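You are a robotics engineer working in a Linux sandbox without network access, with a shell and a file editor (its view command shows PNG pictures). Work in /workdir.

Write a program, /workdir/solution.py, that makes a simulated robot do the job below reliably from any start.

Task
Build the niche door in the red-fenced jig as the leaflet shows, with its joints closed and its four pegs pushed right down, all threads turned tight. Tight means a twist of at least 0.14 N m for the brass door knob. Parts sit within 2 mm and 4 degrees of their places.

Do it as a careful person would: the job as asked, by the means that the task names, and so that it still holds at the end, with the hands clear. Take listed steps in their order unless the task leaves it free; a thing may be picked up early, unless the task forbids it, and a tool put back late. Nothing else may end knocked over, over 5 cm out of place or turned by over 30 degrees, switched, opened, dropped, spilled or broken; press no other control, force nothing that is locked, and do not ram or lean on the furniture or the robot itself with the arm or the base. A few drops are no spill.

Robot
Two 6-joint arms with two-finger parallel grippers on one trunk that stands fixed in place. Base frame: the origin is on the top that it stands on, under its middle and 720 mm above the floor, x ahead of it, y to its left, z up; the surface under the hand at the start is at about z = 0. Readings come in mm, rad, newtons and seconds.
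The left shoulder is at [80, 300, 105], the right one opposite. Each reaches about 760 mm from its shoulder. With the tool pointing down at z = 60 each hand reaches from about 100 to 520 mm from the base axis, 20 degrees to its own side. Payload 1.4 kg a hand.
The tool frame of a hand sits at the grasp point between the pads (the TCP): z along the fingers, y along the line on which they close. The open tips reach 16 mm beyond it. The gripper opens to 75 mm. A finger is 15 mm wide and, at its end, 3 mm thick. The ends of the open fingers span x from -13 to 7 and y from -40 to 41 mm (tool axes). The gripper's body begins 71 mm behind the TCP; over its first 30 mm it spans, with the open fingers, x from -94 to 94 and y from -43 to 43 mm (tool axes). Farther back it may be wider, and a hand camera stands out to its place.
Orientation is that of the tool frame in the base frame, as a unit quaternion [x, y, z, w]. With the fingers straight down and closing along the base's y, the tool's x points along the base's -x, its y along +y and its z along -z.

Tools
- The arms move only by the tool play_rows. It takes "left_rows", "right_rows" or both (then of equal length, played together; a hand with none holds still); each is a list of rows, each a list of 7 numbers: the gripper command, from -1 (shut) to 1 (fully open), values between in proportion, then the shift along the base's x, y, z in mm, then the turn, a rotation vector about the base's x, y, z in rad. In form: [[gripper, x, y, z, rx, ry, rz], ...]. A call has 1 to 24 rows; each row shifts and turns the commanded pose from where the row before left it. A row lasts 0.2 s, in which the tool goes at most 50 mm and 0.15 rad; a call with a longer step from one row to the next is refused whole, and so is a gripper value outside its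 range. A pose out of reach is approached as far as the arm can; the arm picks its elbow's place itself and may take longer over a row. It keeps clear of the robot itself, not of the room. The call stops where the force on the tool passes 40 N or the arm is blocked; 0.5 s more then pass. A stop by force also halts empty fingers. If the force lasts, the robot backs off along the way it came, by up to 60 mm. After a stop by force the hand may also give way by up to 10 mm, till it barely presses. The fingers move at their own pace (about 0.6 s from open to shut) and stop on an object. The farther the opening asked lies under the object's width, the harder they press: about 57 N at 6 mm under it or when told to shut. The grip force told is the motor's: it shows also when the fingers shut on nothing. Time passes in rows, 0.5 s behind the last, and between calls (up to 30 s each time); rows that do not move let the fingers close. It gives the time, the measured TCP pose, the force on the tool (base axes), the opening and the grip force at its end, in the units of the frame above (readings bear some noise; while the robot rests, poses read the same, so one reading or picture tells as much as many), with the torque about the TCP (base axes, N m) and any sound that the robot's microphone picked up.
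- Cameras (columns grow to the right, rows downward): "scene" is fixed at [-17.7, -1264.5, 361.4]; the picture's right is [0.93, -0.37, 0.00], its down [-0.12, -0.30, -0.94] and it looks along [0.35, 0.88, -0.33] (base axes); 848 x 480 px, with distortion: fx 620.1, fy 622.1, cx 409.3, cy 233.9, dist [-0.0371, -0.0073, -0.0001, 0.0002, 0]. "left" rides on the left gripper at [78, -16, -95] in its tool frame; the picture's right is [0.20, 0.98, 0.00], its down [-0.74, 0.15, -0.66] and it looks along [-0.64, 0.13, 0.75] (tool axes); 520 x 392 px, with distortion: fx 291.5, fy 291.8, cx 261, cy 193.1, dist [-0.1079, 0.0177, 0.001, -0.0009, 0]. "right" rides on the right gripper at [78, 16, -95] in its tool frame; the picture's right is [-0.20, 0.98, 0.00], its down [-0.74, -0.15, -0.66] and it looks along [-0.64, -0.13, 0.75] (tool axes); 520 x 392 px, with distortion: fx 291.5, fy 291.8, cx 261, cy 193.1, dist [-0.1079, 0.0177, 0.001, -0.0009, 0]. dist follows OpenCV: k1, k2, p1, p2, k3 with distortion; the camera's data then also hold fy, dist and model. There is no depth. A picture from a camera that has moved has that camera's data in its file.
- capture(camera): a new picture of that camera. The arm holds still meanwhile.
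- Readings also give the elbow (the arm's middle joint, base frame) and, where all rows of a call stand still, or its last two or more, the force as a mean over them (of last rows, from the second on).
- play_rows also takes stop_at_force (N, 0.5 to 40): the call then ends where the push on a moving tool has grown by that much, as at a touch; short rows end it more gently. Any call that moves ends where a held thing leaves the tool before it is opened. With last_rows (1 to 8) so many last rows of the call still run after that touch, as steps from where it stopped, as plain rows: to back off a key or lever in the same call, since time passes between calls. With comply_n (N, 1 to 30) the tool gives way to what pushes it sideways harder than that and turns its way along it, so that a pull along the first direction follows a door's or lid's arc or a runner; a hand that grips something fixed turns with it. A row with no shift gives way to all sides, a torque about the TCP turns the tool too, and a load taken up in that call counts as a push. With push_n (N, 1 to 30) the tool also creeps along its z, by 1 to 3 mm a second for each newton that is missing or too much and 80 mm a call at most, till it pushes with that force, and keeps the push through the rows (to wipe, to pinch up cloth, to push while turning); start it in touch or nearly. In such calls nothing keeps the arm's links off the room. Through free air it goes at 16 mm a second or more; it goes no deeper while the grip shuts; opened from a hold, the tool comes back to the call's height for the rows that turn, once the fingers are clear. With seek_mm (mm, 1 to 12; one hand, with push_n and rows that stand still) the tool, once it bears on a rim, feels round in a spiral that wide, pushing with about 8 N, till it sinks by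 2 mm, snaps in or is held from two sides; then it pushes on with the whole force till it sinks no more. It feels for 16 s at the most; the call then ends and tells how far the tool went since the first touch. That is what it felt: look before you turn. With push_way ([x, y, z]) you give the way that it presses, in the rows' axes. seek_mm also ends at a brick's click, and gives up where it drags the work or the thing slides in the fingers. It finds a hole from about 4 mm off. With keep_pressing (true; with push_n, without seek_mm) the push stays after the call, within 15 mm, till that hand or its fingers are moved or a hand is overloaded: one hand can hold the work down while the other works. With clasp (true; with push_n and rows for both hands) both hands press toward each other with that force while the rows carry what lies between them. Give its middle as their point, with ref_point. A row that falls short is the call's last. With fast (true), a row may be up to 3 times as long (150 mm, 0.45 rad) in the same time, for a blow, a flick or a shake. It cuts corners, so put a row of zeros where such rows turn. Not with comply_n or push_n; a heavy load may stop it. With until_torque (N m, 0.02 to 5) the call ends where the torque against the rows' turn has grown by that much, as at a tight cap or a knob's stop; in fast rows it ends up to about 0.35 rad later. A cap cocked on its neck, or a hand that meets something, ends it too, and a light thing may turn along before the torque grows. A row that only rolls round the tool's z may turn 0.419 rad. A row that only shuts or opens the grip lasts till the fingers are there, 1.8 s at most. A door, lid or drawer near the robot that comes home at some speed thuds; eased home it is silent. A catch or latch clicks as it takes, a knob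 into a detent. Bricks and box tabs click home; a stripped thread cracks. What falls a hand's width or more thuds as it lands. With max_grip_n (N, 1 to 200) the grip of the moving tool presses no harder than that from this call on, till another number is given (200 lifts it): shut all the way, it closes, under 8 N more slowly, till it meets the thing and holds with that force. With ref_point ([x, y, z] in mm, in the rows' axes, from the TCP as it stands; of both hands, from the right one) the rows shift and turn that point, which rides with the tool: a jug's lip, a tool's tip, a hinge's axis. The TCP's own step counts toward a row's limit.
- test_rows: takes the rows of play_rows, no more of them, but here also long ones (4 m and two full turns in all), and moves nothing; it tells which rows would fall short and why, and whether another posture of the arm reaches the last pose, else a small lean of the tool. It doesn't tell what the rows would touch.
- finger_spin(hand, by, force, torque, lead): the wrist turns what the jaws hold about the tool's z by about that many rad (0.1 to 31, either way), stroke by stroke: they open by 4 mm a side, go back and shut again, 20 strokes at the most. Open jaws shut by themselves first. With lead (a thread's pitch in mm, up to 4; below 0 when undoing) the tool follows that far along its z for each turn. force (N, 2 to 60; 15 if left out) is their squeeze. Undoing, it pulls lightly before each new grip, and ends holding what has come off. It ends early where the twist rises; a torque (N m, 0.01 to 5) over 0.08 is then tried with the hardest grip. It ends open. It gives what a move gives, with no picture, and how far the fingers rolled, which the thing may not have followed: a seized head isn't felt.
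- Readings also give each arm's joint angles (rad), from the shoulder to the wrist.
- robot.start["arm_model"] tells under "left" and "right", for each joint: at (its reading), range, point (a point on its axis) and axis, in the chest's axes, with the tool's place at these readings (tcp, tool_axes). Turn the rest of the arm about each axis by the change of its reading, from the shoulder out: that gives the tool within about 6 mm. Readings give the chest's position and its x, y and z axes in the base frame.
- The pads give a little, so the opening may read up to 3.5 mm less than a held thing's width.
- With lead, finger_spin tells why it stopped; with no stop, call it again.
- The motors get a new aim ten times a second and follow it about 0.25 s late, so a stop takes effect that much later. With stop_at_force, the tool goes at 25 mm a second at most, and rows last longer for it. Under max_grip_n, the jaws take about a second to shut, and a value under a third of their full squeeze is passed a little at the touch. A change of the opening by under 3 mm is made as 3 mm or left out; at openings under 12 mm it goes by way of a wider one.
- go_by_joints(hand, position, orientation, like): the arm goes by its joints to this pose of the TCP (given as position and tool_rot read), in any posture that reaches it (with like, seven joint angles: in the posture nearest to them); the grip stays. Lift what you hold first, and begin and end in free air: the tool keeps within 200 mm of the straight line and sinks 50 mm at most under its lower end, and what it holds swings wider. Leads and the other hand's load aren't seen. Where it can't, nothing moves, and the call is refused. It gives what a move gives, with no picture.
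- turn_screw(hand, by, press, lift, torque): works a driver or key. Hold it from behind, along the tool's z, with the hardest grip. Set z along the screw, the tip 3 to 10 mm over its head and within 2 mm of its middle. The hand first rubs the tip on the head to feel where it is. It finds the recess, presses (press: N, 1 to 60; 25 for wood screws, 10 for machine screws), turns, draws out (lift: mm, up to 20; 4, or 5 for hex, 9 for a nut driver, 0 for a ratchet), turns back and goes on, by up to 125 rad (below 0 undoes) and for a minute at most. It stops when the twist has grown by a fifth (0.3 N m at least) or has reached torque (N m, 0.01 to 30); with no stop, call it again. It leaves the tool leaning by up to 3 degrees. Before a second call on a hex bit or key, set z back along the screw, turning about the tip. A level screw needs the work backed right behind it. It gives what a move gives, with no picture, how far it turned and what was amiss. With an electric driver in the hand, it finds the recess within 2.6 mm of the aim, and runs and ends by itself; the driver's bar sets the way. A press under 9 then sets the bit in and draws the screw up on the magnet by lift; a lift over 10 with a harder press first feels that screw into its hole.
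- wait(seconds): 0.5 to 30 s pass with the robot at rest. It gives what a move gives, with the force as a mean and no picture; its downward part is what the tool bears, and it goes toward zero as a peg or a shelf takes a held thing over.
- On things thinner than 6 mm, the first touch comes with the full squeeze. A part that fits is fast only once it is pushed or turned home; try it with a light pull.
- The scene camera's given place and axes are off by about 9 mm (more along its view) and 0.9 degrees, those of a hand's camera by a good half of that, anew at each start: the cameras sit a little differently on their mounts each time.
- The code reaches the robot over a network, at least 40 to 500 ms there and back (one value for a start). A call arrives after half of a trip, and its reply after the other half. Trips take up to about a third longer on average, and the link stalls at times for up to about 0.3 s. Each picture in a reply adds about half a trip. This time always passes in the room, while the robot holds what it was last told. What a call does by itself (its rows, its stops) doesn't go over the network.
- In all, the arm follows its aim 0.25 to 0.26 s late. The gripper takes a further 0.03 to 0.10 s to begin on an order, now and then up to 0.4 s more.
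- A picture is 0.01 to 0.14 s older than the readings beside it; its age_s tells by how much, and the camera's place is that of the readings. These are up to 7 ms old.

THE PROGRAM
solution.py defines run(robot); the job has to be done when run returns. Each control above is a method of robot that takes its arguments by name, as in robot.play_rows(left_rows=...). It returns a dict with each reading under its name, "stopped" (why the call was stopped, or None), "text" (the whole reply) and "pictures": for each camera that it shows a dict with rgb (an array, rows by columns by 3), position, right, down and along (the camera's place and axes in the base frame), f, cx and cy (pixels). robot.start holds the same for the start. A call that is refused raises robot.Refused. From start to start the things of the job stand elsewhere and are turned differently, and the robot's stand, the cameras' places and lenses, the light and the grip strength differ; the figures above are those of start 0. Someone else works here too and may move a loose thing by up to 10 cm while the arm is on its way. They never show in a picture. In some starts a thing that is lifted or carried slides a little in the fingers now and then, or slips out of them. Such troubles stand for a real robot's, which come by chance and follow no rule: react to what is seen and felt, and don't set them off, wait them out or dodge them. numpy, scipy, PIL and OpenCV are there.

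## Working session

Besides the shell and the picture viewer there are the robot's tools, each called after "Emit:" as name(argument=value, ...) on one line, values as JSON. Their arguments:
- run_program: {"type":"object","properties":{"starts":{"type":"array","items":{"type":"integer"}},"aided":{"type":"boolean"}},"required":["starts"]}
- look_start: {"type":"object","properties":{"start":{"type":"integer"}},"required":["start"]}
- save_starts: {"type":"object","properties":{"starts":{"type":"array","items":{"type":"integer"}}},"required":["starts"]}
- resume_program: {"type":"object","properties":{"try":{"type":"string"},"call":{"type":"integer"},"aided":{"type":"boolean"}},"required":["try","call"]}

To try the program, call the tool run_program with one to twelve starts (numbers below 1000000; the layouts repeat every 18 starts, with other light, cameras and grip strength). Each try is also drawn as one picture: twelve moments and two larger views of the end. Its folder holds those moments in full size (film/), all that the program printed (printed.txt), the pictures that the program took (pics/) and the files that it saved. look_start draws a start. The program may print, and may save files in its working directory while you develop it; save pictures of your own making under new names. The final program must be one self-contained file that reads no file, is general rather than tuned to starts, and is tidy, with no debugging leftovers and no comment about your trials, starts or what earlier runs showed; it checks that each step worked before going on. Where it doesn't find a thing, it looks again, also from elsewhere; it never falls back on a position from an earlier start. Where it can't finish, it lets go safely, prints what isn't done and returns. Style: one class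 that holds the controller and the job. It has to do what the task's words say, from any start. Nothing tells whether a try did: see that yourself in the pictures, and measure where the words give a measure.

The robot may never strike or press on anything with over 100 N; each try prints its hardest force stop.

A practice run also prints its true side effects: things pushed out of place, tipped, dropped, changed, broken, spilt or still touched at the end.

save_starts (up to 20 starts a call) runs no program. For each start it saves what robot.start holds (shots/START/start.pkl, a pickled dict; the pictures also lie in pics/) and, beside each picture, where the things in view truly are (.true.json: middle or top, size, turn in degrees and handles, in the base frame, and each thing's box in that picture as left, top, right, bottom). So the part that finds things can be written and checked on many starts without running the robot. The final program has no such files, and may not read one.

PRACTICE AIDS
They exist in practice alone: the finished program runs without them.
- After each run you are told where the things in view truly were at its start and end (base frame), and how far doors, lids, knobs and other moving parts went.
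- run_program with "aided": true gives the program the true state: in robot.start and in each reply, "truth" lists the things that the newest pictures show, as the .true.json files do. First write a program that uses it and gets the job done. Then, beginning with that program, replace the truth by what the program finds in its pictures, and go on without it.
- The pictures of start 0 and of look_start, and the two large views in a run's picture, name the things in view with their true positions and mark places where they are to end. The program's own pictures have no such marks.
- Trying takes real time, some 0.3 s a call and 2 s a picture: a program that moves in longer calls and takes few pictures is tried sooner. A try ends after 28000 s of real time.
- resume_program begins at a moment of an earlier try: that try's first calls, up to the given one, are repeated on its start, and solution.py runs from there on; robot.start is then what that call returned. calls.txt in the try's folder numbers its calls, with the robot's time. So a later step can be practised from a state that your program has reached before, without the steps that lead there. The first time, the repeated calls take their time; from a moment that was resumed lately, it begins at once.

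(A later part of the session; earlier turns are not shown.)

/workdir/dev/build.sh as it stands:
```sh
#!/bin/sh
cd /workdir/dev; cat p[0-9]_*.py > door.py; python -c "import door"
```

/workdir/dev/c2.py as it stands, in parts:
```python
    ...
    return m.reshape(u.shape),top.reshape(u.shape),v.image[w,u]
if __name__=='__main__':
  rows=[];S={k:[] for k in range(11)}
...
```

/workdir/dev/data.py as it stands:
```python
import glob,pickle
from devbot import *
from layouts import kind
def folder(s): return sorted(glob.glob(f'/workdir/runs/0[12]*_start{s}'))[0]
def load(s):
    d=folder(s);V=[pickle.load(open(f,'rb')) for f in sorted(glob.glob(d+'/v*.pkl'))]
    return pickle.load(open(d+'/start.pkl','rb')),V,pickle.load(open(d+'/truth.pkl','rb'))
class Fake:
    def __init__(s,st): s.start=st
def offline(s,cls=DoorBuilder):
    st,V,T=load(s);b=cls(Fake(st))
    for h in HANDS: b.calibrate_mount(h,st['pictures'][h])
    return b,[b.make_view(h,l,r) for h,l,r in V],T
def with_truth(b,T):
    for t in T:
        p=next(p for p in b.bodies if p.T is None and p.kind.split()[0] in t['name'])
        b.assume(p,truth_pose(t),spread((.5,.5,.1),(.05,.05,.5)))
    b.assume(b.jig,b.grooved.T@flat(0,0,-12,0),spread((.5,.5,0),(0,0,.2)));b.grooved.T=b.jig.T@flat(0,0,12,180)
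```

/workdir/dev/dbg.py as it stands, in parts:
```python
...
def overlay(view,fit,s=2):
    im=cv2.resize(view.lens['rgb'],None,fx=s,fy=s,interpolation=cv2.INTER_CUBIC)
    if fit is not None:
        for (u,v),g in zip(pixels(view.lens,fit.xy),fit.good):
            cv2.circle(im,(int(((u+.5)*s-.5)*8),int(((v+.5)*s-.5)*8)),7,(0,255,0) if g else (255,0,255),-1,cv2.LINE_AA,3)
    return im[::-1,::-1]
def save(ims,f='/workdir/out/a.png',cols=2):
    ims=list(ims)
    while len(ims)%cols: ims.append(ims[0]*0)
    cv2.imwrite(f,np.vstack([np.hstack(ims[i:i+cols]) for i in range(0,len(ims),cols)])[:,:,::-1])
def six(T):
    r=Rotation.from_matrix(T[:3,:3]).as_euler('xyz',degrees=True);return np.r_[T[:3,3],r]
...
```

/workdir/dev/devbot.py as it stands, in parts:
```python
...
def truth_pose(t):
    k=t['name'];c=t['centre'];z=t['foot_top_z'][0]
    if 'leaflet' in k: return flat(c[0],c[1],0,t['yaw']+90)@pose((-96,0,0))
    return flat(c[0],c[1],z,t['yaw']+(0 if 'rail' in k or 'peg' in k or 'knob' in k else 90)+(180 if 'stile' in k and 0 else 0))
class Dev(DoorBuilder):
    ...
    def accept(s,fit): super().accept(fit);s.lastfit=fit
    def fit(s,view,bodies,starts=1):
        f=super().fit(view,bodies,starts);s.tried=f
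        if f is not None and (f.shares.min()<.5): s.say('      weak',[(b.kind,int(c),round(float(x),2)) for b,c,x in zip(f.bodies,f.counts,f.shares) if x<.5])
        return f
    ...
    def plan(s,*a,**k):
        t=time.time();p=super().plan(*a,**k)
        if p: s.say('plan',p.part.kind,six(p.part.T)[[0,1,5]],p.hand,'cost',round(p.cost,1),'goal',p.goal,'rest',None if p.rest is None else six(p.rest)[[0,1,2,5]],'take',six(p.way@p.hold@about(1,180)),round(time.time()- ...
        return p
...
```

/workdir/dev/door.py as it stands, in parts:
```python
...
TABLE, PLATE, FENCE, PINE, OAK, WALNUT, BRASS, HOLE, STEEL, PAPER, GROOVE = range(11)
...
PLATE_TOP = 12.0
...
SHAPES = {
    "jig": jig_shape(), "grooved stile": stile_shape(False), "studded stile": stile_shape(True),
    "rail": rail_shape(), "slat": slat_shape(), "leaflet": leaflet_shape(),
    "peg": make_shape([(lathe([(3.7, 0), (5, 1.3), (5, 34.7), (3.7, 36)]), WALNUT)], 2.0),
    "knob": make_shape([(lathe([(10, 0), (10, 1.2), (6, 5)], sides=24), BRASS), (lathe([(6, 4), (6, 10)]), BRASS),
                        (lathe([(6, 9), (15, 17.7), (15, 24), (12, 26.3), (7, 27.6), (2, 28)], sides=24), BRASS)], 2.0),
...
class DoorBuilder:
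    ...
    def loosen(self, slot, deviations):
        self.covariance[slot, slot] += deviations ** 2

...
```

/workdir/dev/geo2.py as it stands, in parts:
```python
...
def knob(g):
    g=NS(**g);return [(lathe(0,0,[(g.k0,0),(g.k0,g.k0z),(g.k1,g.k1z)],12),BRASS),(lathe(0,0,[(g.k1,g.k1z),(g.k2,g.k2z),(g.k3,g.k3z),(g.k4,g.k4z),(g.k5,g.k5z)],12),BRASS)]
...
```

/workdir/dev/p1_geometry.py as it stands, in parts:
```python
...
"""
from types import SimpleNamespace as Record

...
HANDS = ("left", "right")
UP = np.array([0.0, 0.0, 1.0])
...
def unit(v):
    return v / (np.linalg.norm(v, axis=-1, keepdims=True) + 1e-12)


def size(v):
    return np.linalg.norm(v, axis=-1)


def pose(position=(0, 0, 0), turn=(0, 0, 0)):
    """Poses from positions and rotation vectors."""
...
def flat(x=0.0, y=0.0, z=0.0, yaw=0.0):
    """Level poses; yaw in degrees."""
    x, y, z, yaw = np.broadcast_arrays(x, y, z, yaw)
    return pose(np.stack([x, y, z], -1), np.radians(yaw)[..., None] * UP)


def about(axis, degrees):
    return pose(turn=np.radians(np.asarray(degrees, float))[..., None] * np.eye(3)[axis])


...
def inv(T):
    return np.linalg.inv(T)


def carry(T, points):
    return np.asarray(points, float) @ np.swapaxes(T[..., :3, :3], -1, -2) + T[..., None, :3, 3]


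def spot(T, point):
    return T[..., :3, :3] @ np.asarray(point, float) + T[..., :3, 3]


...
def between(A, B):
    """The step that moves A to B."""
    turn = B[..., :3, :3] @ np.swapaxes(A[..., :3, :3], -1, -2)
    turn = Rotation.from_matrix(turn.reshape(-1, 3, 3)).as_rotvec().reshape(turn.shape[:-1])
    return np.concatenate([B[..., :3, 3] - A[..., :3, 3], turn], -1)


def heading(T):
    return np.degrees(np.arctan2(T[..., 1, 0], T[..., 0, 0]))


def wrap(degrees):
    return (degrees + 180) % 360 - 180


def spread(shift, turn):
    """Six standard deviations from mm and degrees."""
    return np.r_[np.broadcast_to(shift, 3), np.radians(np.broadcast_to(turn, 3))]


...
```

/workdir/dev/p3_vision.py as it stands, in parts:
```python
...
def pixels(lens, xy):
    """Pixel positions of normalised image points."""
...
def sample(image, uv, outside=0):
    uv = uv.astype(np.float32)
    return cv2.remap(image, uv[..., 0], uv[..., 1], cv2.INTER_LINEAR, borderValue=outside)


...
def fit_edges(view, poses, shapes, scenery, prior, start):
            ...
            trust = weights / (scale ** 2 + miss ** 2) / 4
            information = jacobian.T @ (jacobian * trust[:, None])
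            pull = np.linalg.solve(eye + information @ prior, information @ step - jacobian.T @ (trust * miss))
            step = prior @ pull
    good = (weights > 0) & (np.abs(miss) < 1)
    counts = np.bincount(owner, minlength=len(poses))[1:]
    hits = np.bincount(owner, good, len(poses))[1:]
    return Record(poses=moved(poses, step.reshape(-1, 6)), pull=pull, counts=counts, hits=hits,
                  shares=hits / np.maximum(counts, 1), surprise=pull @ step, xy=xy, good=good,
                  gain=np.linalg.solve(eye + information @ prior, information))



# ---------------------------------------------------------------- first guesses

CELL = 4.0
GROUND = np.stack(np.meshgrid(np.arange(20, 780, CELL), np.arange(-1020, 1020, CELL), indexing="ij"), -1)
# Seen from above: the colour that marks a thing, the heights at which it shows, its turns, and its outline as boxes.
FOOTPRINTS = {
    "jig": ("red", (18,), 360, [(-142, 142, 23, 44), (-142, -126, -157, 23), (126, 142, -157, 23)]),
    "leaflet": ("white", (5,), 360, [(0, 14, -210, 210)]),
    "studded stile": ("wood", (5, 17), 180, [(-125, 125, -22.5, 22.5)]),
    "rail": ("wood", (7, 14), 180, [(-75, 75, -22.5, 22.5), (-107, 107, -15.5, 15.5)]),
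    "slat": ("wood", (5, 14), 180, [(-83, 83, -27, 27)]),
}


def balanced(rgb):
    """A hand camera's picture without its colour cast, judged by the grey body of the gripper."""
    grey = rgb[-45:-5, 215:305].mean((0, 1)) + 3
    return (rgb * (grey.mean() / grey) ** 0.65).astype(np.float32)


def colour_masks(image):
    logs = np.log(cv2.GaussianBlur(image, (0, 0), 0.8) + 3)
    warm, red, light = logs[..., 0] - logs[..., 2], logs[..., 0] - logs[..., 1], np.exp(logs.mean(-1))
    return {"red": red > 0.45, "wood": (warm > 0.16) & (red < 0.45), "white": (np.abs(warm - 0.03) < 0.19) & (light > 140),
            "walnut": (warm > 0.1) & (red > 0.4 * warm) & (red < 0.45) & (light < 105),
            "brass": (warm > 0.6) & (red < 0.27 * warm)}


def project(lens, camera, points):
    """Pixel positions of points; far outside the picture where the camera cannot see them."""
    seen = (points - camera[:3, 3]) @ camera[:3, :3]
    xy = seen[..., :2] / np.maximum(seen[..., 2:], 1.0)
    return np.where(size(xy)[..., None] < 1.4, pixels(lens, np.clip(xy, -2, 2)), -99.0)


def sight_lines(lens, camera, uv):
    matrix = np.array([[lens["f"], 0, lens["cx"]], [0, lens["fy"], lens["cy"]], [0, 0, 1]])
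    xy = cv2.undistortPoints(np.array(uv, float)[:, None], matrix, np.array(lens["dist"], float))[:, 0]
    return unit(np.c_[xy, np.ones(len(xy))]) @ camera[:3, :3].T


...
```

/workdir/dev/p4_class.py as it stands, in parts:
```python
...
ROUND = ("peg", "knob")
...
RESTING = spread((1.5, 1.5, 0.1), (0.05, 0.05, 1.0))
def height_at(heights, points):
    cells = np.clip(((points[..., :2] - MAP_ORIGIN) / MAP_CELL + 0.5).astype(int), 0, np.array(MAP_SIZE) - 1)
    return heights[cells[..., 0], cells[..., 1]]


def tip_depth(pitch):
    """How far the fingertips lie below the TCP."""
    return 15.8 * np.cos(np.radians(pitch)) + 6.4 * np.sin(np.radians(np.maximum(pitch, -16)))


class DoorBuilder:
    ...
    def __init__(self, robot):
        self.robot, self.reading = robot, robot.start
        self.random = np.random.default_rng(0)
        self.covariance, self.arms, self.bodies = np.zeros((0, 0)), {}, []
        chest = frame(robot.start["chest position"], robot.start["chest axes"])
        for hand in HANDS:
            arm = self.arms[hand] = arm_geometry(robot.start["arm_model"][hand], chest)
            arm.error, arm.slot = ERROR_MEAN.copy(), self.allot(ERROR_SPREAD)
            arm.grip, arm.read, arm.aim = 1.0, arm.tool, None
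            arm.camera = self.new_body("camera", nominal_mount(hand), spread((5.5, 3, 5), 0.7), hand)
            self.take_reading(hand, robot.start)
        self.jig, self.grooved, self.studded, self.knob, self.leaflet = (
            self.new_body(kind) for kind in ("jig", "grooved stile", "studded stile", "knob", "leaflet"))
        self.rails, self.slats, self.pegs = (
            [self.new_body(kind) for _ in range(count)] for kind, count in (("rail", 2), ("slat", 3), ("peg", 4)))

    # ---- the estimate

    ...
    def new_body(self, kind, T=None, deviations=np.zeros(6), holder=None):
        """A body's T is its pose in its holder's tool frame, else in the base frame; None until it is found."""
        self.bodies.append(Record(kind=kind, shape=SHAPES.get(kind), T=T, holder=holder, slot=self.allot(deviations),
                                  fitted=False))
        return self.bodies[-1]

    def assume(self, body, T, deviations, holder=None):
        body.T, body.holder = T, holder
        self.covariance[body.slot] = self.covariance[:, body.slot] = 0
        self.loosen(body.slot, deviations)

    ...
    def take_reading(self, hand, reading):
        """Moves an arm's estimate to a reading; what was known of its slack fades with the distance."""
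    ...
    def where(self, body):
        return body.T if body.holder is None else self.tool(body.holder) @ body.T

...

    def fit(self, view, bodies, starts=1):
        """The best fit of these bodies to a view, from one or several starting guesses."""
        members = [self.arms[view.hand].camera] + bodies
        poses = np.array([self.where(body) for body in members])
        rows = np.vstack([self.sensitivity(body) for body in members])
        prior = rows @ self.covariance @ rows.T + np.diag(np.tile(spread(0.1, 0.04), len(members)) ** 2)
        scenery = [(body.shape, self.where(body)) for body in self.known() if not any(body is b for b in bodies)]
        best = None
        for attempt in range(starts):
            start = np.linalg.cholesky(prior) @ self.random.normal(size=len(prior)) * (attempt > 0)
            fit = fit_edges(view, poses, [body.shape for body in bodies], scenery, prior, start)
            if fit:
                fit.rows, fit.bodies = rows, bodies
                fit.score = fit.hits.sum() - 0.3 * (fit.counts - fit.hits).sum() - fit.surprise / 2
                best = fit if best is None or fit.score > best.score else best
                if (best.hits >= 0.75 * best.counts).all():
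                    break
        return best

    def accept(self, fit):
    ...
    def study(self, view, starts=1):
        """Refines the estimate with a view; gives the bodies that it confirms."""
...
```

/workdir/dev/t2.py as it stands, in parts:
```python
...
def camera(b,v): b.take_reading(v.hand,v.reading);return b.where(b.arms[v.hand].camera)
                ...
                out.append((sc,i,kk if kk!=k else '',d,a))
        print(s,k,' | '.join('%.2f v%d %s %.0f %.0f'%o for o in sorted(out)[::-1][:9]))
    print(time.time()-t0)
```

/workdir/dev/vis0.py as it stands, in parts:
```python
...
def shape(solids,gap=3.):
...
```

View /workdir/out/a.png

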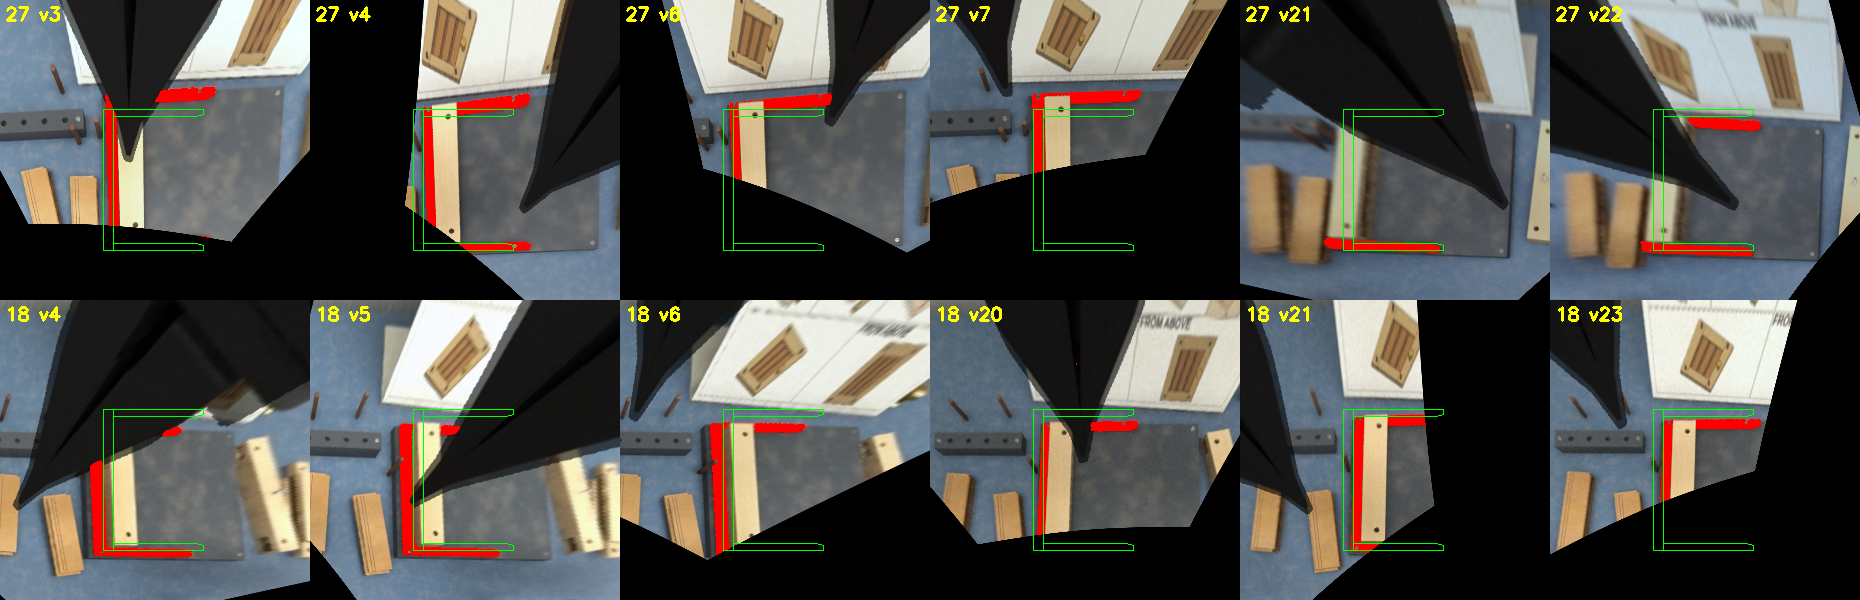

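```bash
cd /workdir/dev; python - <<'EOF'
s=open('p3_vision.py').read()
a=s.index('# ---------------------------------------------------------------- first guesses')
s=s[:a]+'''# ---------------------------------------------------------------- first guesses

CELL = 4.0
GROUND = np.stack(np.meshgrid(np.arange(20, 780, CELL), np.arange(-1020, 1020, CELL), indexing="ij"), -1)
# Things as seen from above, in layers: a colour, the heights at which it shows, and its outline as boxes.
FOOTPRINTS = {
    "jig": [("wood", (19, 29), [(-125, 125, -22.5, 22.5)]),
            ("red", (18,), [(-142, 142, 23, 44), (-146, -122, -157, 23), (122, 146, -157, 23)])],
    "leaflet": [("white", (5,), [(0, 14, -210, 210)])],
    "studded stile": [("wood", (5, 17), [(-125, 125, -22.5, 22.5)])],
    "rail": [("wood", (7, 14), [(-75, 75, -22.5, 22.5), (-107, 107, -15.5, 15.5)])],
    "slat": [("wood", (5, 14), [(-83, 83, -27, 27)])],
}
BOARDS = ("studded stile", "rail", "slat")


def balanced(rgb):
    """A hand camera's picture without its colour cast, judged by the grey body of the gripper."""
    grey = rgb[-45:-5, 215:305].mean((0, 1)) + 3
    return (rgb * (grey.mean() / grey) ** 0.65).astype(np.float32)


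def colour_masks(image):
    logs = np.log(cv2.GaussianBlur(image, (0, 0), 0.8) + 3)
    warm, red, light = logs[..., 0] - logs[..., 2], logs[..., 0] - logs[..., 1], np.exp(logs.mean(-1))
    return {"red": red > 0.45, "wood": (warm > 0.16) & (red < 0.45),
            "white": (np.abs(warm - 0.03) < 0.19) & (light > 140),
            "walnut": (warm > 0.1) & (red > 0.4 * warm) & (red < 0.45) & (light < 105),
            "brass": (warm > 0.6) & (red < 0.27 * warm)}


def project(lens, camera, points):
    """Pixel positions of points; far outside the picture where the camera cannot see them."""
    seen = (points - camera[:3, 3]) @ camera[:3, :3]
    xy = seen[..., :2] / np.maximum(seen[..., 2:], 1.0)
    return np.where(size(xy)[..., None] < 1.4, pixels(lens, np.clip(xy, -2, 2)), -99.0)


def sight_lines(lens, camera, uv):
    matrix = np.array([[lens["f"], 0, lens["cx"]], [0, lens["fy"], lens["cy"]], [0, 0, 1]])
    xy = cv2.undistortPoints(np.array(uv, float)[:, None], matrix, np.array(lens["dist"], float))[:, 0]
    return unit(np.c_[xy, np.ones(len(xy))]) @ camera[:3, :3].T


@cache
def template(kind, layer, yaw):
    """Weights that reward a layer's colour inside its outline and any other colour just around it."""
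    boxes = FOOTPRINTS[kind][layer][2]
    half = int(size(np.abs(boxes).max(0)[[1, 2]]) / CELL) + 5
    cells = np.stack(np.meshgrid(*[np.arange(-half, half + 1) * CELL] * 2, indexing="ij"), -1)
    x, y = np.moveaxis(cells @ flat(yaw=yaw)[:2, :2], -1, 0)
    away = np.min([np.max([x0 - x, x - x1, y0 - y, y - y1], axis=0) for x0, x1, y0, y1 in boxes], axis=0)
    inside, around = away < -1, (away > 1) & (away < 13) & ((kind != "leaflet") | (x < 0) | (np.abs(y) > 210))
    return (inside / inside.sum() - around / around.sum()).astype(np.float32)


def footprint_guesses(view, kind):
    """Poses at which a thing's footprint matches the unexplained colours of a view, with their scores."""
    plans = []
    for colour, levels, _ in FOOTPRINTS[kind]:
        signs = np.where(view.masks[colour], 1, -1).astype(np.float32) * view.unexplained
        plans.append(np.min([sample(signs, project(view.lens, view.camera, np.insert(GROUND, 2, z, -1)))
                             for z in levels], axis=0) * (size(GROUND - view.camera[:2, 3]) < 720))
    marked = np.argwhere(plans[-1] > 0.5)
    if len(marked) < 100:
        return []
    crop = tuple(slice(max(low - 40, 0), high + 40) for low, high in zip(marked.min(0), marked.max(0)))
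    yaws = range(0, 180 if kind in BOARDS else 360, 4)
    scores = np.mean([[cv2.filter2D(plan[crop], -1, template(kind, layer, yaw), borderType=cv2.BORDER_CONSTANT)
                       for yaw in yaws] for layer, plan in enumerate(plans)], axis=0)
    best, guesses = scores.max(0), []
    while best.max() > (0.6 if kind == "jig" else 0.9) and len(guesses) < (4 if kind in BOARDS else 1):
        i, j = np.unravel_index(best.argmax(), best.shape)
        T = flat(*GROUND[crop][i, j], 0, yaws[scores[:, i, j].argmax()])
        guesses.append((best[i, j], T))
        best[(np.abs((GROUND[crop] - T[:2, 3]) @ T[:2, :2]) < (130, 35)).all(-1)] = 0
    return guesses


def blob_guesses(view, kind, heights):
    """Poses at which a peg or the knob would explain a blob of its colour, a list for each blob, with its score."""
    mask = view.masks["walnut" if kind == "peg" else "wood"] & (view.unexplained > 0.5)
    count, labels, stats, centres = cv2.connectedComponentsWithStats(mask.astype(np.uint8))
    guesses = []
    for label in np.flatnonzero(stats[1:, 4] > 20) + 1:
        ray, origin = sight_lines(view.lens, view.camera, centres[[label]])[0], view.camera[:3, 3]
        if ray[2] > -0.25:
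            continue
        blob = labels == label
        area = stats[label, 4] * ((origin[2] - 15) / ray[2] / view.lens["f"]) ** 2 * (ray @ view.camera[:3, 2]) ** 3
        around = (cv2.dilate(blob.astype(np.uint8), np.ones((9, 9))) > 0) & ~cv2.dilate(blob.astype(np.uint8), np.ones((5, 5))).astype(bool)
        score = 1 + (view.unexplained[around] * ~view.masks["wood"][around]).mean() + ray[2] / -2
        if kind == "peg":
            plausible = 70 < area < 600
        else:
            plausible = 350 < area < 1300 and view.masks["brass"][blob].mean() > 0.25
        if not plausible or score < 1.6:
            continue
        ends = cv2.PCACompute(np.argwhere(blob)[:, ::-1].astype(float), None)[1][0] * [[-3], [3]] + centres[label]
        ends = sight_lines(view.lens, view.camera, ends)
        axis = np.diff(ends / ends[:, 2:], axis=0)[0]
        lying = flat(yaw=np.degrees(np.arctan2(axis[1], axis[0]))) @ about(1, 90)
        attitudes = [(np.eye(4), 18, 18), (lying, 18, 5)] if kind == "peg" else [(np.eye(4), 17, 17)]
        poses = []
        for level in (0, PLATE_TOP, 16, 17.7, 19, 31):
            for turn, middle, height in attitudes:
                sunk = 11.7 * (level == 17.7 and height == 18)
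                centre = origin + ray * (level + height - sunk / 2 - origin[2]) / ray[2]
                if abs(height_at(heights, centre) - level) < 0.5 and 60 < centre[0] < 780:
                    poses.append(pose(centre - sunk / 2 * UP) @ turn @ pose(-middle * UP))
        guesses += [(score, poses)] * bool(poses)
    return guesses


'''
open('p3_vision.py','w').write(s)
s=open('p1_geometry.py').read()
s=s.replace('from types import','from functools import cache\nfrom types import')
open('p1_geometry.py','w').write(s)
EOF
cat > p5_search.py <<'EOF'

    # ---- finding things

    def revisit(self, view):
        """Puts the estimate back to the moment of a view and marks the pixels that no known thing explains."""
        self.take_reading(view.hand, view.reading)
        view.camera, view.unexplained = self.where(self.arms[view.hand].camera), view.free.copy()
        for body in self.known():
            for solid in body.shape.solids:
                if solid.material != PLATE:
                    corners = carry(self.where(body), solid.corners)
                    chords = np.linspace(corners[:, None], corners[None], 7).reshape(-1, 3) if len(corners) < 13 else corners
                    uv = project(view.lens, view.camera, chords)
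                    uv = uv[uv[:, 0] != -99].round().astype(np.int32)
                    if len(uv):
                        cv2.fillConvexPoly(view.unexplained, cv2.convexHull(uv), 0)
        view.unexplained = cv2.erode(view.unexplained, np.ones((5, 5)))

    def find_jig(self, views):
        """Finds the jig in one arm's views, which ties that arm's errors to it; tells whether it did."""
        known, guesses = self.jig.T is not None, []
        for view in views:
            self.revisit(view)
            view.unexplained = view.free
            guesses += [(score, T, view) for score, T in footprint_guesses(view, "jig")]
        for _, T, view in sorted(guesses, key=lambda guess: -guess[0])[:4]:
            self.take_reading(view.hand, view.reading)
            if not known:
                self.assume(self.jig, T, spread((15, 15, 0), (0, 0, 4)))
                self.assume(self.grooved, T @ flat(0, 0, PLATE_TOP, 180), RESTING)
                both = np.r_[self.jig.slot, self.grooved.slot]
                shared = self.covariance[np.ix_(self.jig.slot, self.jig.slot)].copy()
                self.covariance[np.ix_(both, both)] += np.kron([[0, 1], [1, 1]], shared)
            fit = self.fit(view, [self.jig, self.grooved], starts=12, guess=T)
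            if fit and fit.shares.min() > 0.6 and fit.hits.min() > 40 and fit.surprise < 60:
                self.accept(fit)
                return True
        if not known:
            self.jig.T = self.grooved.T = None
        return False

    def weigh(self, kind, guess, views):
        """Fits a guess to the first of the views and tests it in the others; gives its support and its pose."""
        body, support = self.trial, 0
        body.kind, body.shape = kind, SHAPES[kind]
        self.assume(body, guess, doubt_of(kind, 25 if kind == "leaflet" else 6))
        for k, view in enumerate(views):
            self.take_reading(view.hand, view.reading)
            fit = self.fit(view, [body], starts=2 if k else 5)
            if k == 0:
                if fit is None or fit.shares[0] < 0.6 or fit.surprise > 30:
                    support = -np.inf
                    break
                self.assume(body, fit.poses[1], doubt_of(kind, 2))
            if fit:
                support += fit.hits[0] - 1.2 * (fit.counts[0] - fit.hits[0]) - fit.surprise / 2
        T, body.T = body.T, None
        return Record(support=support, kind=kind, T=T)

    def missing(self, kinds):
        return [body for body in self.bodies if body.kind in kinds and body.T is None and body is not self.trial]

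    def discover(self, views, kinds):
        """Finds what is missing of these kinds of things, which may be taken for each other, in the views."""
        if not self.missing(kinds):
            return
        guesses, heights = [], self.heights(margin=0)
        for view in views:
            self.revisit(view)
            for kind in kinds:
                if kind in ROUND:
                    found = blob_guesses(view, kind, heights)
                else:
                    found = [(score, [T, T @ flat(yaw=180)][:1 + (kind in BOARDS)]) for score, T in footprint_guesses(view, kind)]
                guesses += [Record(score=score, kind=kind, view=view, camera=view.camera, poses=poses) for score, poses in found]
        guesses.sort(key=lambda guess: -guess.score)
        for guess in guesses[:40]:
            if not self.missing(kinds):
                break
            view = guess.view
            self.revisit(view)
            centre = spot(guess.poses[0], SHAPES[guess.kind].solids[0].centre)
            if guess.kind is None or sample(view.unexplained, project(view.lens, guess.camera, centre[None, None]))[0, 0] < 0.5 <= sample(view.free, project(view.lens, guess.camera, centre[None, None]))[0, 0]:
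                continue
            rivals = [g for g in guesses if g.view is view and size((g.poses[0] - guess.poses[0])[:2, 3]) < (60 if guess.kind in BOARDS else 5)]
            others = sorted((v for v in views if v is not view), key=lambda v: size(v.camera[:2, 3] - centre[:2]))
            others = [v for v in others if sample(v.free, project(v.lens, v.camera, centre[None, None]))[0, 0] > 0.5][:3]
            best = max((self.weigh(g.kind, T, [view] + others) for g in rivals for T in g.poses), key=lambda w: w.support)
            self.debug_guess(guess, best)
            slots = self.missing([best.kind])
            if best.support > (8 if best.kind in ROUND else 30) and slots:
                self.assume(slots[0], best.T, doubt_of(best.kind, 3))
                for v in [view] + others:
                    self.study(v, starts=2)

    def debug_guess(self, guess, best):
        pass

    def examine(self, views):
        """Finds in the views what is still missing."""
        for hand, arm in self.arms.items():
            arm.anchored = arm.anchored or self.find_jig([view for view in views if view.hand == hand])
        views = [view for view in views if self.arms[view.hand].anchored]
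        for view in views:
            self.revisit(view)
        for view in sorted(views, key=lambda view: size(view.camera[:2, 3] - self.jig.T[:2, 3])):
            self.study(view, starts=3)
        for kinds in (["leaflet"], BOARDS, ROUND):
            self.discover(views, kinds)
        for hand in HANDS:
            self.take_reading(hand, self.reading)
EOF
python - <<'EOF'
s=open('p4_class.py').read()
s=s.replace('''def tip_depth(''','''def doubt_of(kind, mm):
    """The spread of a pose on the table that is known to about so many mm."""
    return spread((mm, mm, 0.1), (0.05, 0.05, min(mm, 6) * (2 if kind == "peg" else 0.5)))


def tip_depth(''')
s=s.replace("arm.grip, arm.read, arm.aim = 1.0, arm.tool, None","arm.grip, arm.read, arm.aim, arm.anchored = 1.0, arm.tool, None, False")
s=s.replace('''(("rail", 2), ("slat", 3), ("peg", 4)))
''','''(("rail", 2), ("slat", 3), ("peg", 4)))
        self.trial = self.new_body("trial")
''')
s=s.replace('''    def fit(self, view, bodies, starts=1):
        """The best fit of these bodies to a view, from one or several starting guesses."""''','''    def fit(self, view, bodies, starts=1, guess=None):
        """The best fit of these bodies to a view, from one or several starts; the first may be guessed to lie elsewhere."""''')
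s=s.replace('''        best = None
        for attempt in range(starts):
            start = np.linalg.cholesky(prior) @ self.random.normal(size=len(prior)) * (attempt > 0)
''','''        best = None
        for attempt in range(starts):
            start = np.linalg.cholesky(prior) @ self.random.normal(size=len(prior)) * (attempt > 0)
            if guess is not None:
                seen = np.eye(6, len(prior), 6) - np.eye(6, len(prior))
                seen[:3, 3:6] = np.cross(np.eye(3), poses[1, :3, 3] - poses[0, :3, 3])
                miss = between(poses[1], guess) - seen @ start
                start += prior @ seen.T @ np.linalg.solve(seen @ prior @ seen.T + np.diag(spread(4, 2) ** 2), miss)
''')
open('p4_class.py','w').write(s)
s=open('devbot.py').read()
s=s.replace("def fit(s,view,bodies,starts=1):\n        f=super().fit(view,bodies,starts)","def fit(s,view,bodies,starts=1,guess=None):\n        f=super().fit(view,bodies,starts,guess)")
open('devbot.py','w').write(s)
EOF
./build.sh; python - <<'EOF'
import numpy as np
d=np.array([1.,2,3]);w=np.array([.3,-.2,.5]);print(np.cross(np.eye(3),d)@w,-np.cross(w,d))
EOF
cat > t3.py <<'EOF'
from data import *
import time,multiprocessing as mp
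VERB=os.environ.get('V')
class B(DoorBuilder):
    def debug_guess(s,g,b):
        if VERB: print('   guess',g.kind,'%.2f'%g.score,'v',g.view.i,six(g.poses[0])[[0,1,2,5]].round(),'->',b.kind,'%.0f'%b.support,six(b.T).round())
def report(b,T):
    out=[]
    if b.jig.T is None: return 'NOJIG'
    A=truth_pose([t for t in T if 'grooved' in t['name']][0])@flat(0,0,-12)@inv(b.jig.T);worst=0
    for p in b.bodies:
        if p.kind not in SHAPES or p is b.trial or p.kind=='jig' or p is b.grooved: continue
        if p.T is None: out.append('no '+p.kind);continue
        P=A@p.T;c=spot(P,(0,0,18)) if p.kind=='peg' else P[:3,3]
        pos=lambda t:np.array(t['centre'][:2]) if p.kind!='leaflet' else truth_pose(t)[:2,3]
        t=min((t for t in T if kind(t)==p.kind),key=lambda t:size(pos(t)-c[:2]));d=size(pos(t)-c[:2]);a=0 if p.kind in ROUND else wrap(heading(P)-heading(truth_pose(t)))
        if p.kind=='peg' and abs(c[2]-t['centre'][2])>2: out.append('pegz %.0f %.0f'%(c[2],t['centre'][2]))
        if d>5 or abs(a)>3: out.append('%s %.0f %.0f'%(p.kind,d,a))
        else: worst=max(worst,d)
    return '%.1f %s %s'%(worst,[a.anchored for a in b.arms.values()],out)
def job(s):
    b,V,T=offline(s,B);t0=time.time();o=[]
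    for i,v in enumerate(V): v.i=i
    for top in(11,17):
        b.examine([v for v in V if v.i%17<top]);o.append(report(b,T)+' %.0fs'%(time.time()-t0))
        if not b.missing(SHAPES): break
    print(s,' || '.join(o),flush=True)
if __name__=='__main__':
    S=list(map(int,sys.argv[1:])) or range(18,36)
    mp.Pool(2).map(job,S,1) if len(S)>1 else job(S[0])
EOF
export OMP_NUM_THREADS=1 OPENBLAS_NUM_THREADS=1; V=1 python t3.py 18
```

```text
[ 1.6  0.4 -0.8] [ 1.6  0.4 -0.8]
   guess leaflet 1.80 v 24 [ 536. -304.    0.   -4.] -> leaflet 303 [ 535. -304.    0.   -0.   -0.   -5.]
   guess slat 1.97 v 21 [196. 176.   0.   0.] -> slat 433 [196. 172.  -0.  -0.  -0. 178.]
   guess slat 1.91 v 22 [288.  60.   0. 176.] -> slat 510 [287.  62.  -0.  -0.  -0.  -4.]
   guess slat 1.90 v 5 [248. -60.   0.   8.] -> slat 432 [245. -58.   0.  -0.   0.   8.]
   guess rail 1.81 v 25 [ 280. -752.    0.   76.] -> rail 861 [ 278. -750.    0.    0.   -0. -104.]
   guess studded stile 1.77 v 18 [ 340. -508.    0.   12.] -> studded stile 898 [ 338. -509.   -0.   -0.    0.   11.]
   guess rail 1.67 v 25 [ 312. -600.    0.  176.] -> rail 702 [ 310. -597.   -0.   -0.    0.   -3.]
   guess peg 2.34 v 22 [ 387. -107.    0.    0.] -> peg 141 [ 386. -107.   -0.   -0.   -0.  -14.]
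   guess peg 2.31 v 7 [529. 174.   0.   0.] -> peg 151 [528. 175.  -0.   0.  -0.   6.]
   guess peg 2.29 v 7 [514.  61.   0.   0.] -> peg 125 [513.  62.  -0.  -0.  -0.  -1.]
   guess peg 2.28 v 24 [520. -39.   0.   0.] -> peg 114 [519. -39.  -0.   0.  -0.  -6.]
   guess knob 2.28 v 25 [ 552. -567.    0.    0.] -> knob 39 [ 552. -567.    0.    0.    0.   -0.]
18 3.0 [True, True] [] 25s
```

```bash
cd /workdir/dev; export OMP_NUM_THREADS=1 OPENBLAS_NUM_THREADS=1; time python t3.py | sort -n
```

```text
18 3.0 [True, True] [] 26s
19 1.8 [True, True] [] 26s
20 2.9 [True, True] [] 25s
21 1.5 [True, True] [] 28s
22 2.1 [True, True] ['leaflet 27 0'] 23s
23 3.2 [True, True] ['studded stile 26 0', 'knob 1650 0', 'leaflet 25 -2'] 33s
24 2.0 [True, True] [] 25s
25 1.7 [True, True] ['leaflet 17 0'] 25s
26 2.1 [True, True] [] 25s
27 1.4 [True, True] ['leaflet 34 1', 'rail 1 180', 'no slat'] 26s || 1.5 [True, True] ['leaflet 34 1', 'rail 1 180'] 39s
28 3.0 [True, True] ['knob 5 0'] 32s
29 1.9 [True, True] [] 27s
30 3.0 [True, True] [] 27s
31 1.7 [True, True] [] 28s
32 1.5 [True, True] ['leaflet 6 -0'] 27s
33 2.1 [True, True] ['rail 2 180'] 28s
34 2.3 [True, True] [] 28s
35 2.8 [True, True] [] 28s
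real	4m26.566s
user	8m23.812s
sys	0m1.554s
```

```bash
cd /workdir/dev; export OMP_NUM_THREADS=1 OPENBLAS_NUM_THREADS=1; (V=1 python t3.py 23 > /tmp/a23 & V=1 python t3.py 27 > /tmp/a27; wait); cat /tmp/a23 /tmp/a27; V=1 python t3.py 33
```

```text
   guess leaflet 1.59 v 26 [ 448. -840.    0.  -92.] -> leaflet -inf [ 448. -840.    0.    0.    0.  -92.]
   guess leaflet 1.42 v 17 [ 320. -844.    0.  -92.] -> leaflet 27 [ 320. -846.    0.   -0.   -0.  -91.]
   guess leaflet 1.42 v 19 [ 504. -840.    0.  -92.] -> leaflet -60 [ 504. -842.    0.   -0.   -0.  -91.]
   guess leaflet 1.40 v 18 [ 516. -640.    0.   52.] -> leaflet -inf [ 516. -640.    0.    0.    0.   52.]
   guess leaflet 1.38 v 3 [492.  16.   0.   0.] -> leaflet 146 [490.  37.  -0.   0.  -0.   1.]
   guess slat 1.90 v 8 [396. 564.   0. 160.] -> slat 610 [395. 561.   0.  -0.  -0. 160.]
   guess slat 1.88 v 2 [324. 364.   0.  12.] -> slat 442 [321. 364.  -0.  -0.  -0.  12.]
   guess rail 1.87 v 21 [ 276. -176.    0.  172.] -> rail 418 [ 276. -176.    0.    0.    0.   -8.]
   guess slat 1.85 v 22 [136. 484.   0.  60.] -> slat 516 [133. 489.  -0.  -0.  -0.  58.]
   guess rail 1.79 v 21 [ 380. -260.    0.    0.] -> rail 559 [ 382. -260.    0.   -0.   -0.    0.]
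   guess slat 1.72 v 20 [328. -92.   0.   0.] -> studded stile 393 [310. -92.   0.   0.  -0.  -0.]
   guess knob 2.47 v 19 [ 262. -356.    0.    0.] -> knob -37 [ 260. -356.   -0.    0.   -0.    0.]
   guess knob 2.43 v 20 [ 260. -357.    0.    0.] -> knob -37 [ 259. -356.    0.    0.    0.   -0.]
   guess peg 2.43 v 1 [269. 431.   0.   0.] -> peg 83 [269. 430.  -0.  -0.  -0.   1.]
   guess peg 2.35 v 7 [479. 301.   0.   0.] -> peg 104 [478. 301.  -0.   0.  -0.  -1.]
   guess peg 2.33 v 7 [486. 365.   0.   0.] -> peg 104 [486. 363.  -0.   0.  -0.   1.]
   guess peg 2.26 v 2 [579. 329.   0.   0.] -> peg 114 [580. 329.  -0.   0.  -0.   1.]
   guess knob 2.23 v 5 [ 248. -307.    0.    0.] -> knob -52 [ 250. -318.    0.    0.    0.   -0.]
   guess knob 2.21 v 4 [ 250. -305.    0.    0.] -> knob -56 [ 251. -317.    0.    0.    0.   -0.]
   guess knob 2.13 v 8 [ 216. 1296.    0.    0.] -> knob 15 [ 221. 1292.   -0.    0.    0.    0.]
23 3.2 [True, True] ['studded stile 26 0', 'knob 1650 0', 'leaflet 25 -2'] 36s
   guess leaflet 1.54 v 7 [504. 156.   0.   0.] -> leaflet 127 [504. 152.  -0.   0.   0.  -0.]
   guess slat 1.88 v 9 [308. 600.   0. 144.] -> slat 749 [306. 598.  -0.  -0.  -0. 142.]
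   guess studded stile 1.76 v 6 [ 348. -128.    0.  176.] -> studded stile 932 [ 349. -128.   -0.   -0.    0.   -4.]
   guess slat 1.75 v 23 [ 560. -264.    0.   80.] -> rail 685 [ 560. -259.   -0.    0.    0. -100.]
   guess slat 1.58 v 4 [ 232. -252.    0.    8.] -> rail 555 [ 229. -252.   -0.   -0.    0.    9.]
   guess slat 1.54 v 1 [264. 412.   0.   8.] -> slat 621 [266. 411.  -0.  -0.   0.   9.]
   guess slat 1.34 v 5 [ 164. -556.    0.    0.] -> slat -inf [ 164. -556.    0.    0.    0.    0.]
   guess knob 2.43 v 24 [ 361. -355.    0.    0.] -> knob 31 [ 360. -354.   -0.    0.    0.   -0.]
   guess peg 2.41 v 7 [405. 334.   0.   0.] -> peg 133 [403. 333.  -0.  -0.  -0.   0.]
   guess peg 2.41 v 7 [414. 291.   0.   0.] -> peg -inf [414. 291.   0.   0.   0.   0.]
   guess peg 2.41 v 1 [287. 497.   0.   0.] -> peg 144 [288. 496.  -0.   0.  -0.   1.]
   guess peg 2.36 v 6 [414. 293.   0.   0.] -> peg 74 [414. 293.  -0.   0.  -0.   3.]
   guess knob 2.06 v 10 [ 232. 1287.    0.    0.] -> knob -inf [ 232. 1287.    0.    0.    0.    0.]
   guess peg 2.04 v 10 [ 123. 1337.    0.    0.] -> peg -inf [ 123. 1337.    0.    0.    0.    0.]
   guess peg 2.01 v 27 [ 246. -695.    0.    0.] -> peg -inf [ 246. -695.    0.    0.    0.    0.]
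   guess peg 2.01 v 1 [ 132. 1322.    0.    0.] -> peg -inf [ 132. 1322.    0.    0.    0.    0.]
   guess peg 2.01 v 7 [499. 364.   0.   0.] -> peg 156 [499. 362.  -0.   0.  -0.   1.]
   guess slat 1.72 v 13 [248. 328.   0.   0.] -> slat 496 [245. 326.  -0.  -0.   0.  -1.]
27 1.4 [True, True] ['leaflet 34 1', 'rail 1 180', 'no slat'] 28s || 1.5 [True, True] ['leaflet 34 1', 'rail 1 180'] 41s
   guess leaflet 1.72 v 20 [536.  72.   0. -12.] -> leaflet 345 [535.  65.  -0.  -0.  -0. -11.]
   guess slat 1.92 v 2 [384. 596.   0.  56.] -> slat 541 [384. 594.   0.  -0.  -0.  57.]
   guess slat 1.83 v 2 [308. 436.   0.   0.] -> slat 746 [308. 437.  -0.  -0.  -0.   1.]
   guess rail 1.82 v 19 [ 328. -344.    0.   84.] -> rail 744 [ 329. -343.   -0.    0.   -0.  -96.]
   guess slat 1.74 v 20 [360. -84.   0.   0.] -> studded stile 819 [314. -89.   0.   0.  -0.   2.]
   guess slat 1.65 v 5 [ 200. -188.    0.    0.] -> rail 616 [ 204. -185.   -0.   -0.    0.   -3.]
   guess slat 1.53 v 22 [236. 336.   0. 168.] -> slat 202 [236. 337.   0.   0.   0. -14.]
   guess peg 2.43 v 7 [384. 320.   0.   0.] -> peg 160 [384. 319.  -0.  -0.  -0.   0.]
   guess peg 2.42 v 2 [355. 300.   0.   0.] -> peg 128 [354. 300.  -0.   0.  -0.   2.]
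   guess knob 2.35 v 24 [ 481. -228.    0.    0.] -> knob 85 [ 481. -228.    0.   -0.   -0.    0.]
   guess peg 2.29 v 24 [ 354. -541.    0.    0.] -> peg -inf [ 354. -541.    0.    0.    0.    0.]
   guess peg 2.29 v 8 [509. 542.   0.   0.] -> peg 184 [511. 543.  -0.   0.  -0.  -2.]
   guess peg 2.28 v 8 [557. 350.   0.   0.] -> peg 171 [559. 350.  -0.  -0.  -0.   3.]
33 2.1 [True, True] ['rail 2 180'] 29s
```

```bash
cd /workdir/dev; python - <<'EOF'
s=open('p3_vision.py').read()
s=s.replace("surprise=pull @ step, xy=xy, good=good,","surprise=pull @ step, xy=xy, good=good, owner=owner, miss=miss, axis=np.abs(tangents).argmax(1),")
open('p3_vision.py','w').write(s)
EOF
./build.sh; cat > t4.py <<'EOF'
from data import *
import multiprocessing as mp
def job(s):
    b,V,T=offline(s);b.examine([v for v in V if v.i<11] if 0 else V)
    pickle.dump({k:v for k,v in b.__dict__.items() if k!='robot'},open(f'/workdir/out/b{s}.pkl','wb'))
def state(s):
    b,V,T=offline(s);b.__dict__.update(pickle.load(open(f'/workdir/out/b{s}.pkl','rb')))
    for p in b.bodies:
        if p.kind in SHAPES: p.shape=SHAPES[p.kind]
    return b,V,T
def truthed(s):
    b,V,T=offline(s);with_truth(b,T)
    for h in HANDS: b.find_jig([v for v in V if v.hand==h])
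    for v in V: b.revisit(v)
    for v in sorted(V,key=lambda v:size(v.camera[:2,3]-b.jig.T[:2,3])): b.study(v,2)
    pickle.dump({k:v for k,v in b.__dict__.items() if k!='robot'},open(f'/workdir/out/b{s}.pkl','wb'))
if __name__=='__main__': mp.Pool(2).map(truthed,range(18,36),1)
EOF
export OMP_NUM_THREADS=1 OPENBLAS_NUM_THREADS=1; time python t4.py; python - <<'EOF'
from t4 import *
ims=[];G={}
for s in range(18,36):
    b,V,T=state(s);n=0
    for v in V:
        b.revisit(v);b.loosen(b.knob.slot,spread((1,1,0),0))
        for p in b.known():
            if p.kind=='peg' and p is not b.pegs[0] or p.kind=='slat' and p is not b.slats[0]: continue
            uv=project(v.lens,v.camera,p.T[None,:3,3])[0]
            if not(0<uv[0]<520 and 0<uv[1]<392): continue
            f=b.fit(v,[p])
            if f is None or f.counts[0]<15: continue
            G.setdefault(p.kind,[]).append([f.shares[0]]+[f.good[f.axis==a].mean() if (f.axis==a).sum()>=8 else np.nan for a in range(3)])
            if p is b.knob and n<3 and f.counts[0]>40 and v.hand=='right':
                n+=1;c=project(v.lens,v.camera,spot(p.T,(0,0,15))[None])[0].astype(int);im=np.pad(overlay(v,f,4)[::-1,::-1],((100,100),(100,100),(0,0)))[c[1]*4:c[1]*4+200,c[0]*4:c[0]*4+200][::-1,::-1].copy()
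                cv2.putText(im,'%d %.2f'%(s,f.shares[0]),(3,15),0,.5,(255,255,255));ims.append(im)
for k,g in G.items(): print(k,len(g),np.nanpercentile(g,[3,15,50],axis=0).T.round(2).tolist())
save(ims[:45],cols=9)
EOF
```

```text
peg 154 [[0.12, 0.75, 0.97], [0.5, 0.75, 1.0], [0.44, 0.5, 1.0], [0.13, 0.83, 1.0]]
jig 213 [[0.69, 0.8, 0.92], [0.46, 0.69, 0.91], [0.67, 0.85, 0.96], [0.5, 0.67, 0.93]]
grooved stile 196 [[0.65, 0.74, 0.94], [0.63, 0.73, 0.95], [0.64, 0.85, 0.97], [0.68, 0.8, 0.88]]
studded stile 198 [[0.08, 0.86, 0.94], [0.14, 0.86, 0.96], [0.33, 0.81, 0.9], [0.09, 0.67, 0.85]]
rail 342 [[0.17, 0.76, 0.88], [0.22, 0.74, 0.89], [0.18, 0.84, 0.95], [0.12, 0.33, 0.5]]
slat 139 [[0.66, 0.76, 0.85], [0.62, 0.74, 0.87], [0.66, 0.83, 0.96], [0.14, 0.44, 0.64]]
leaflet 228 [[0.65, 0.93, 0.98], [0.58, 0.69, 1.0], [0.72, 0.94, 1.0], [0.6, 0.91, 1.0]]
knob 162 [[0.21, 0.61, 0.8], [0.21, 0.65, 0.84], [0.18, 0.53, 0.78], [0.17, 0.5, 0.75]]
real	1m40.143s
user	3m14.016s
sys	0m0.684s
```

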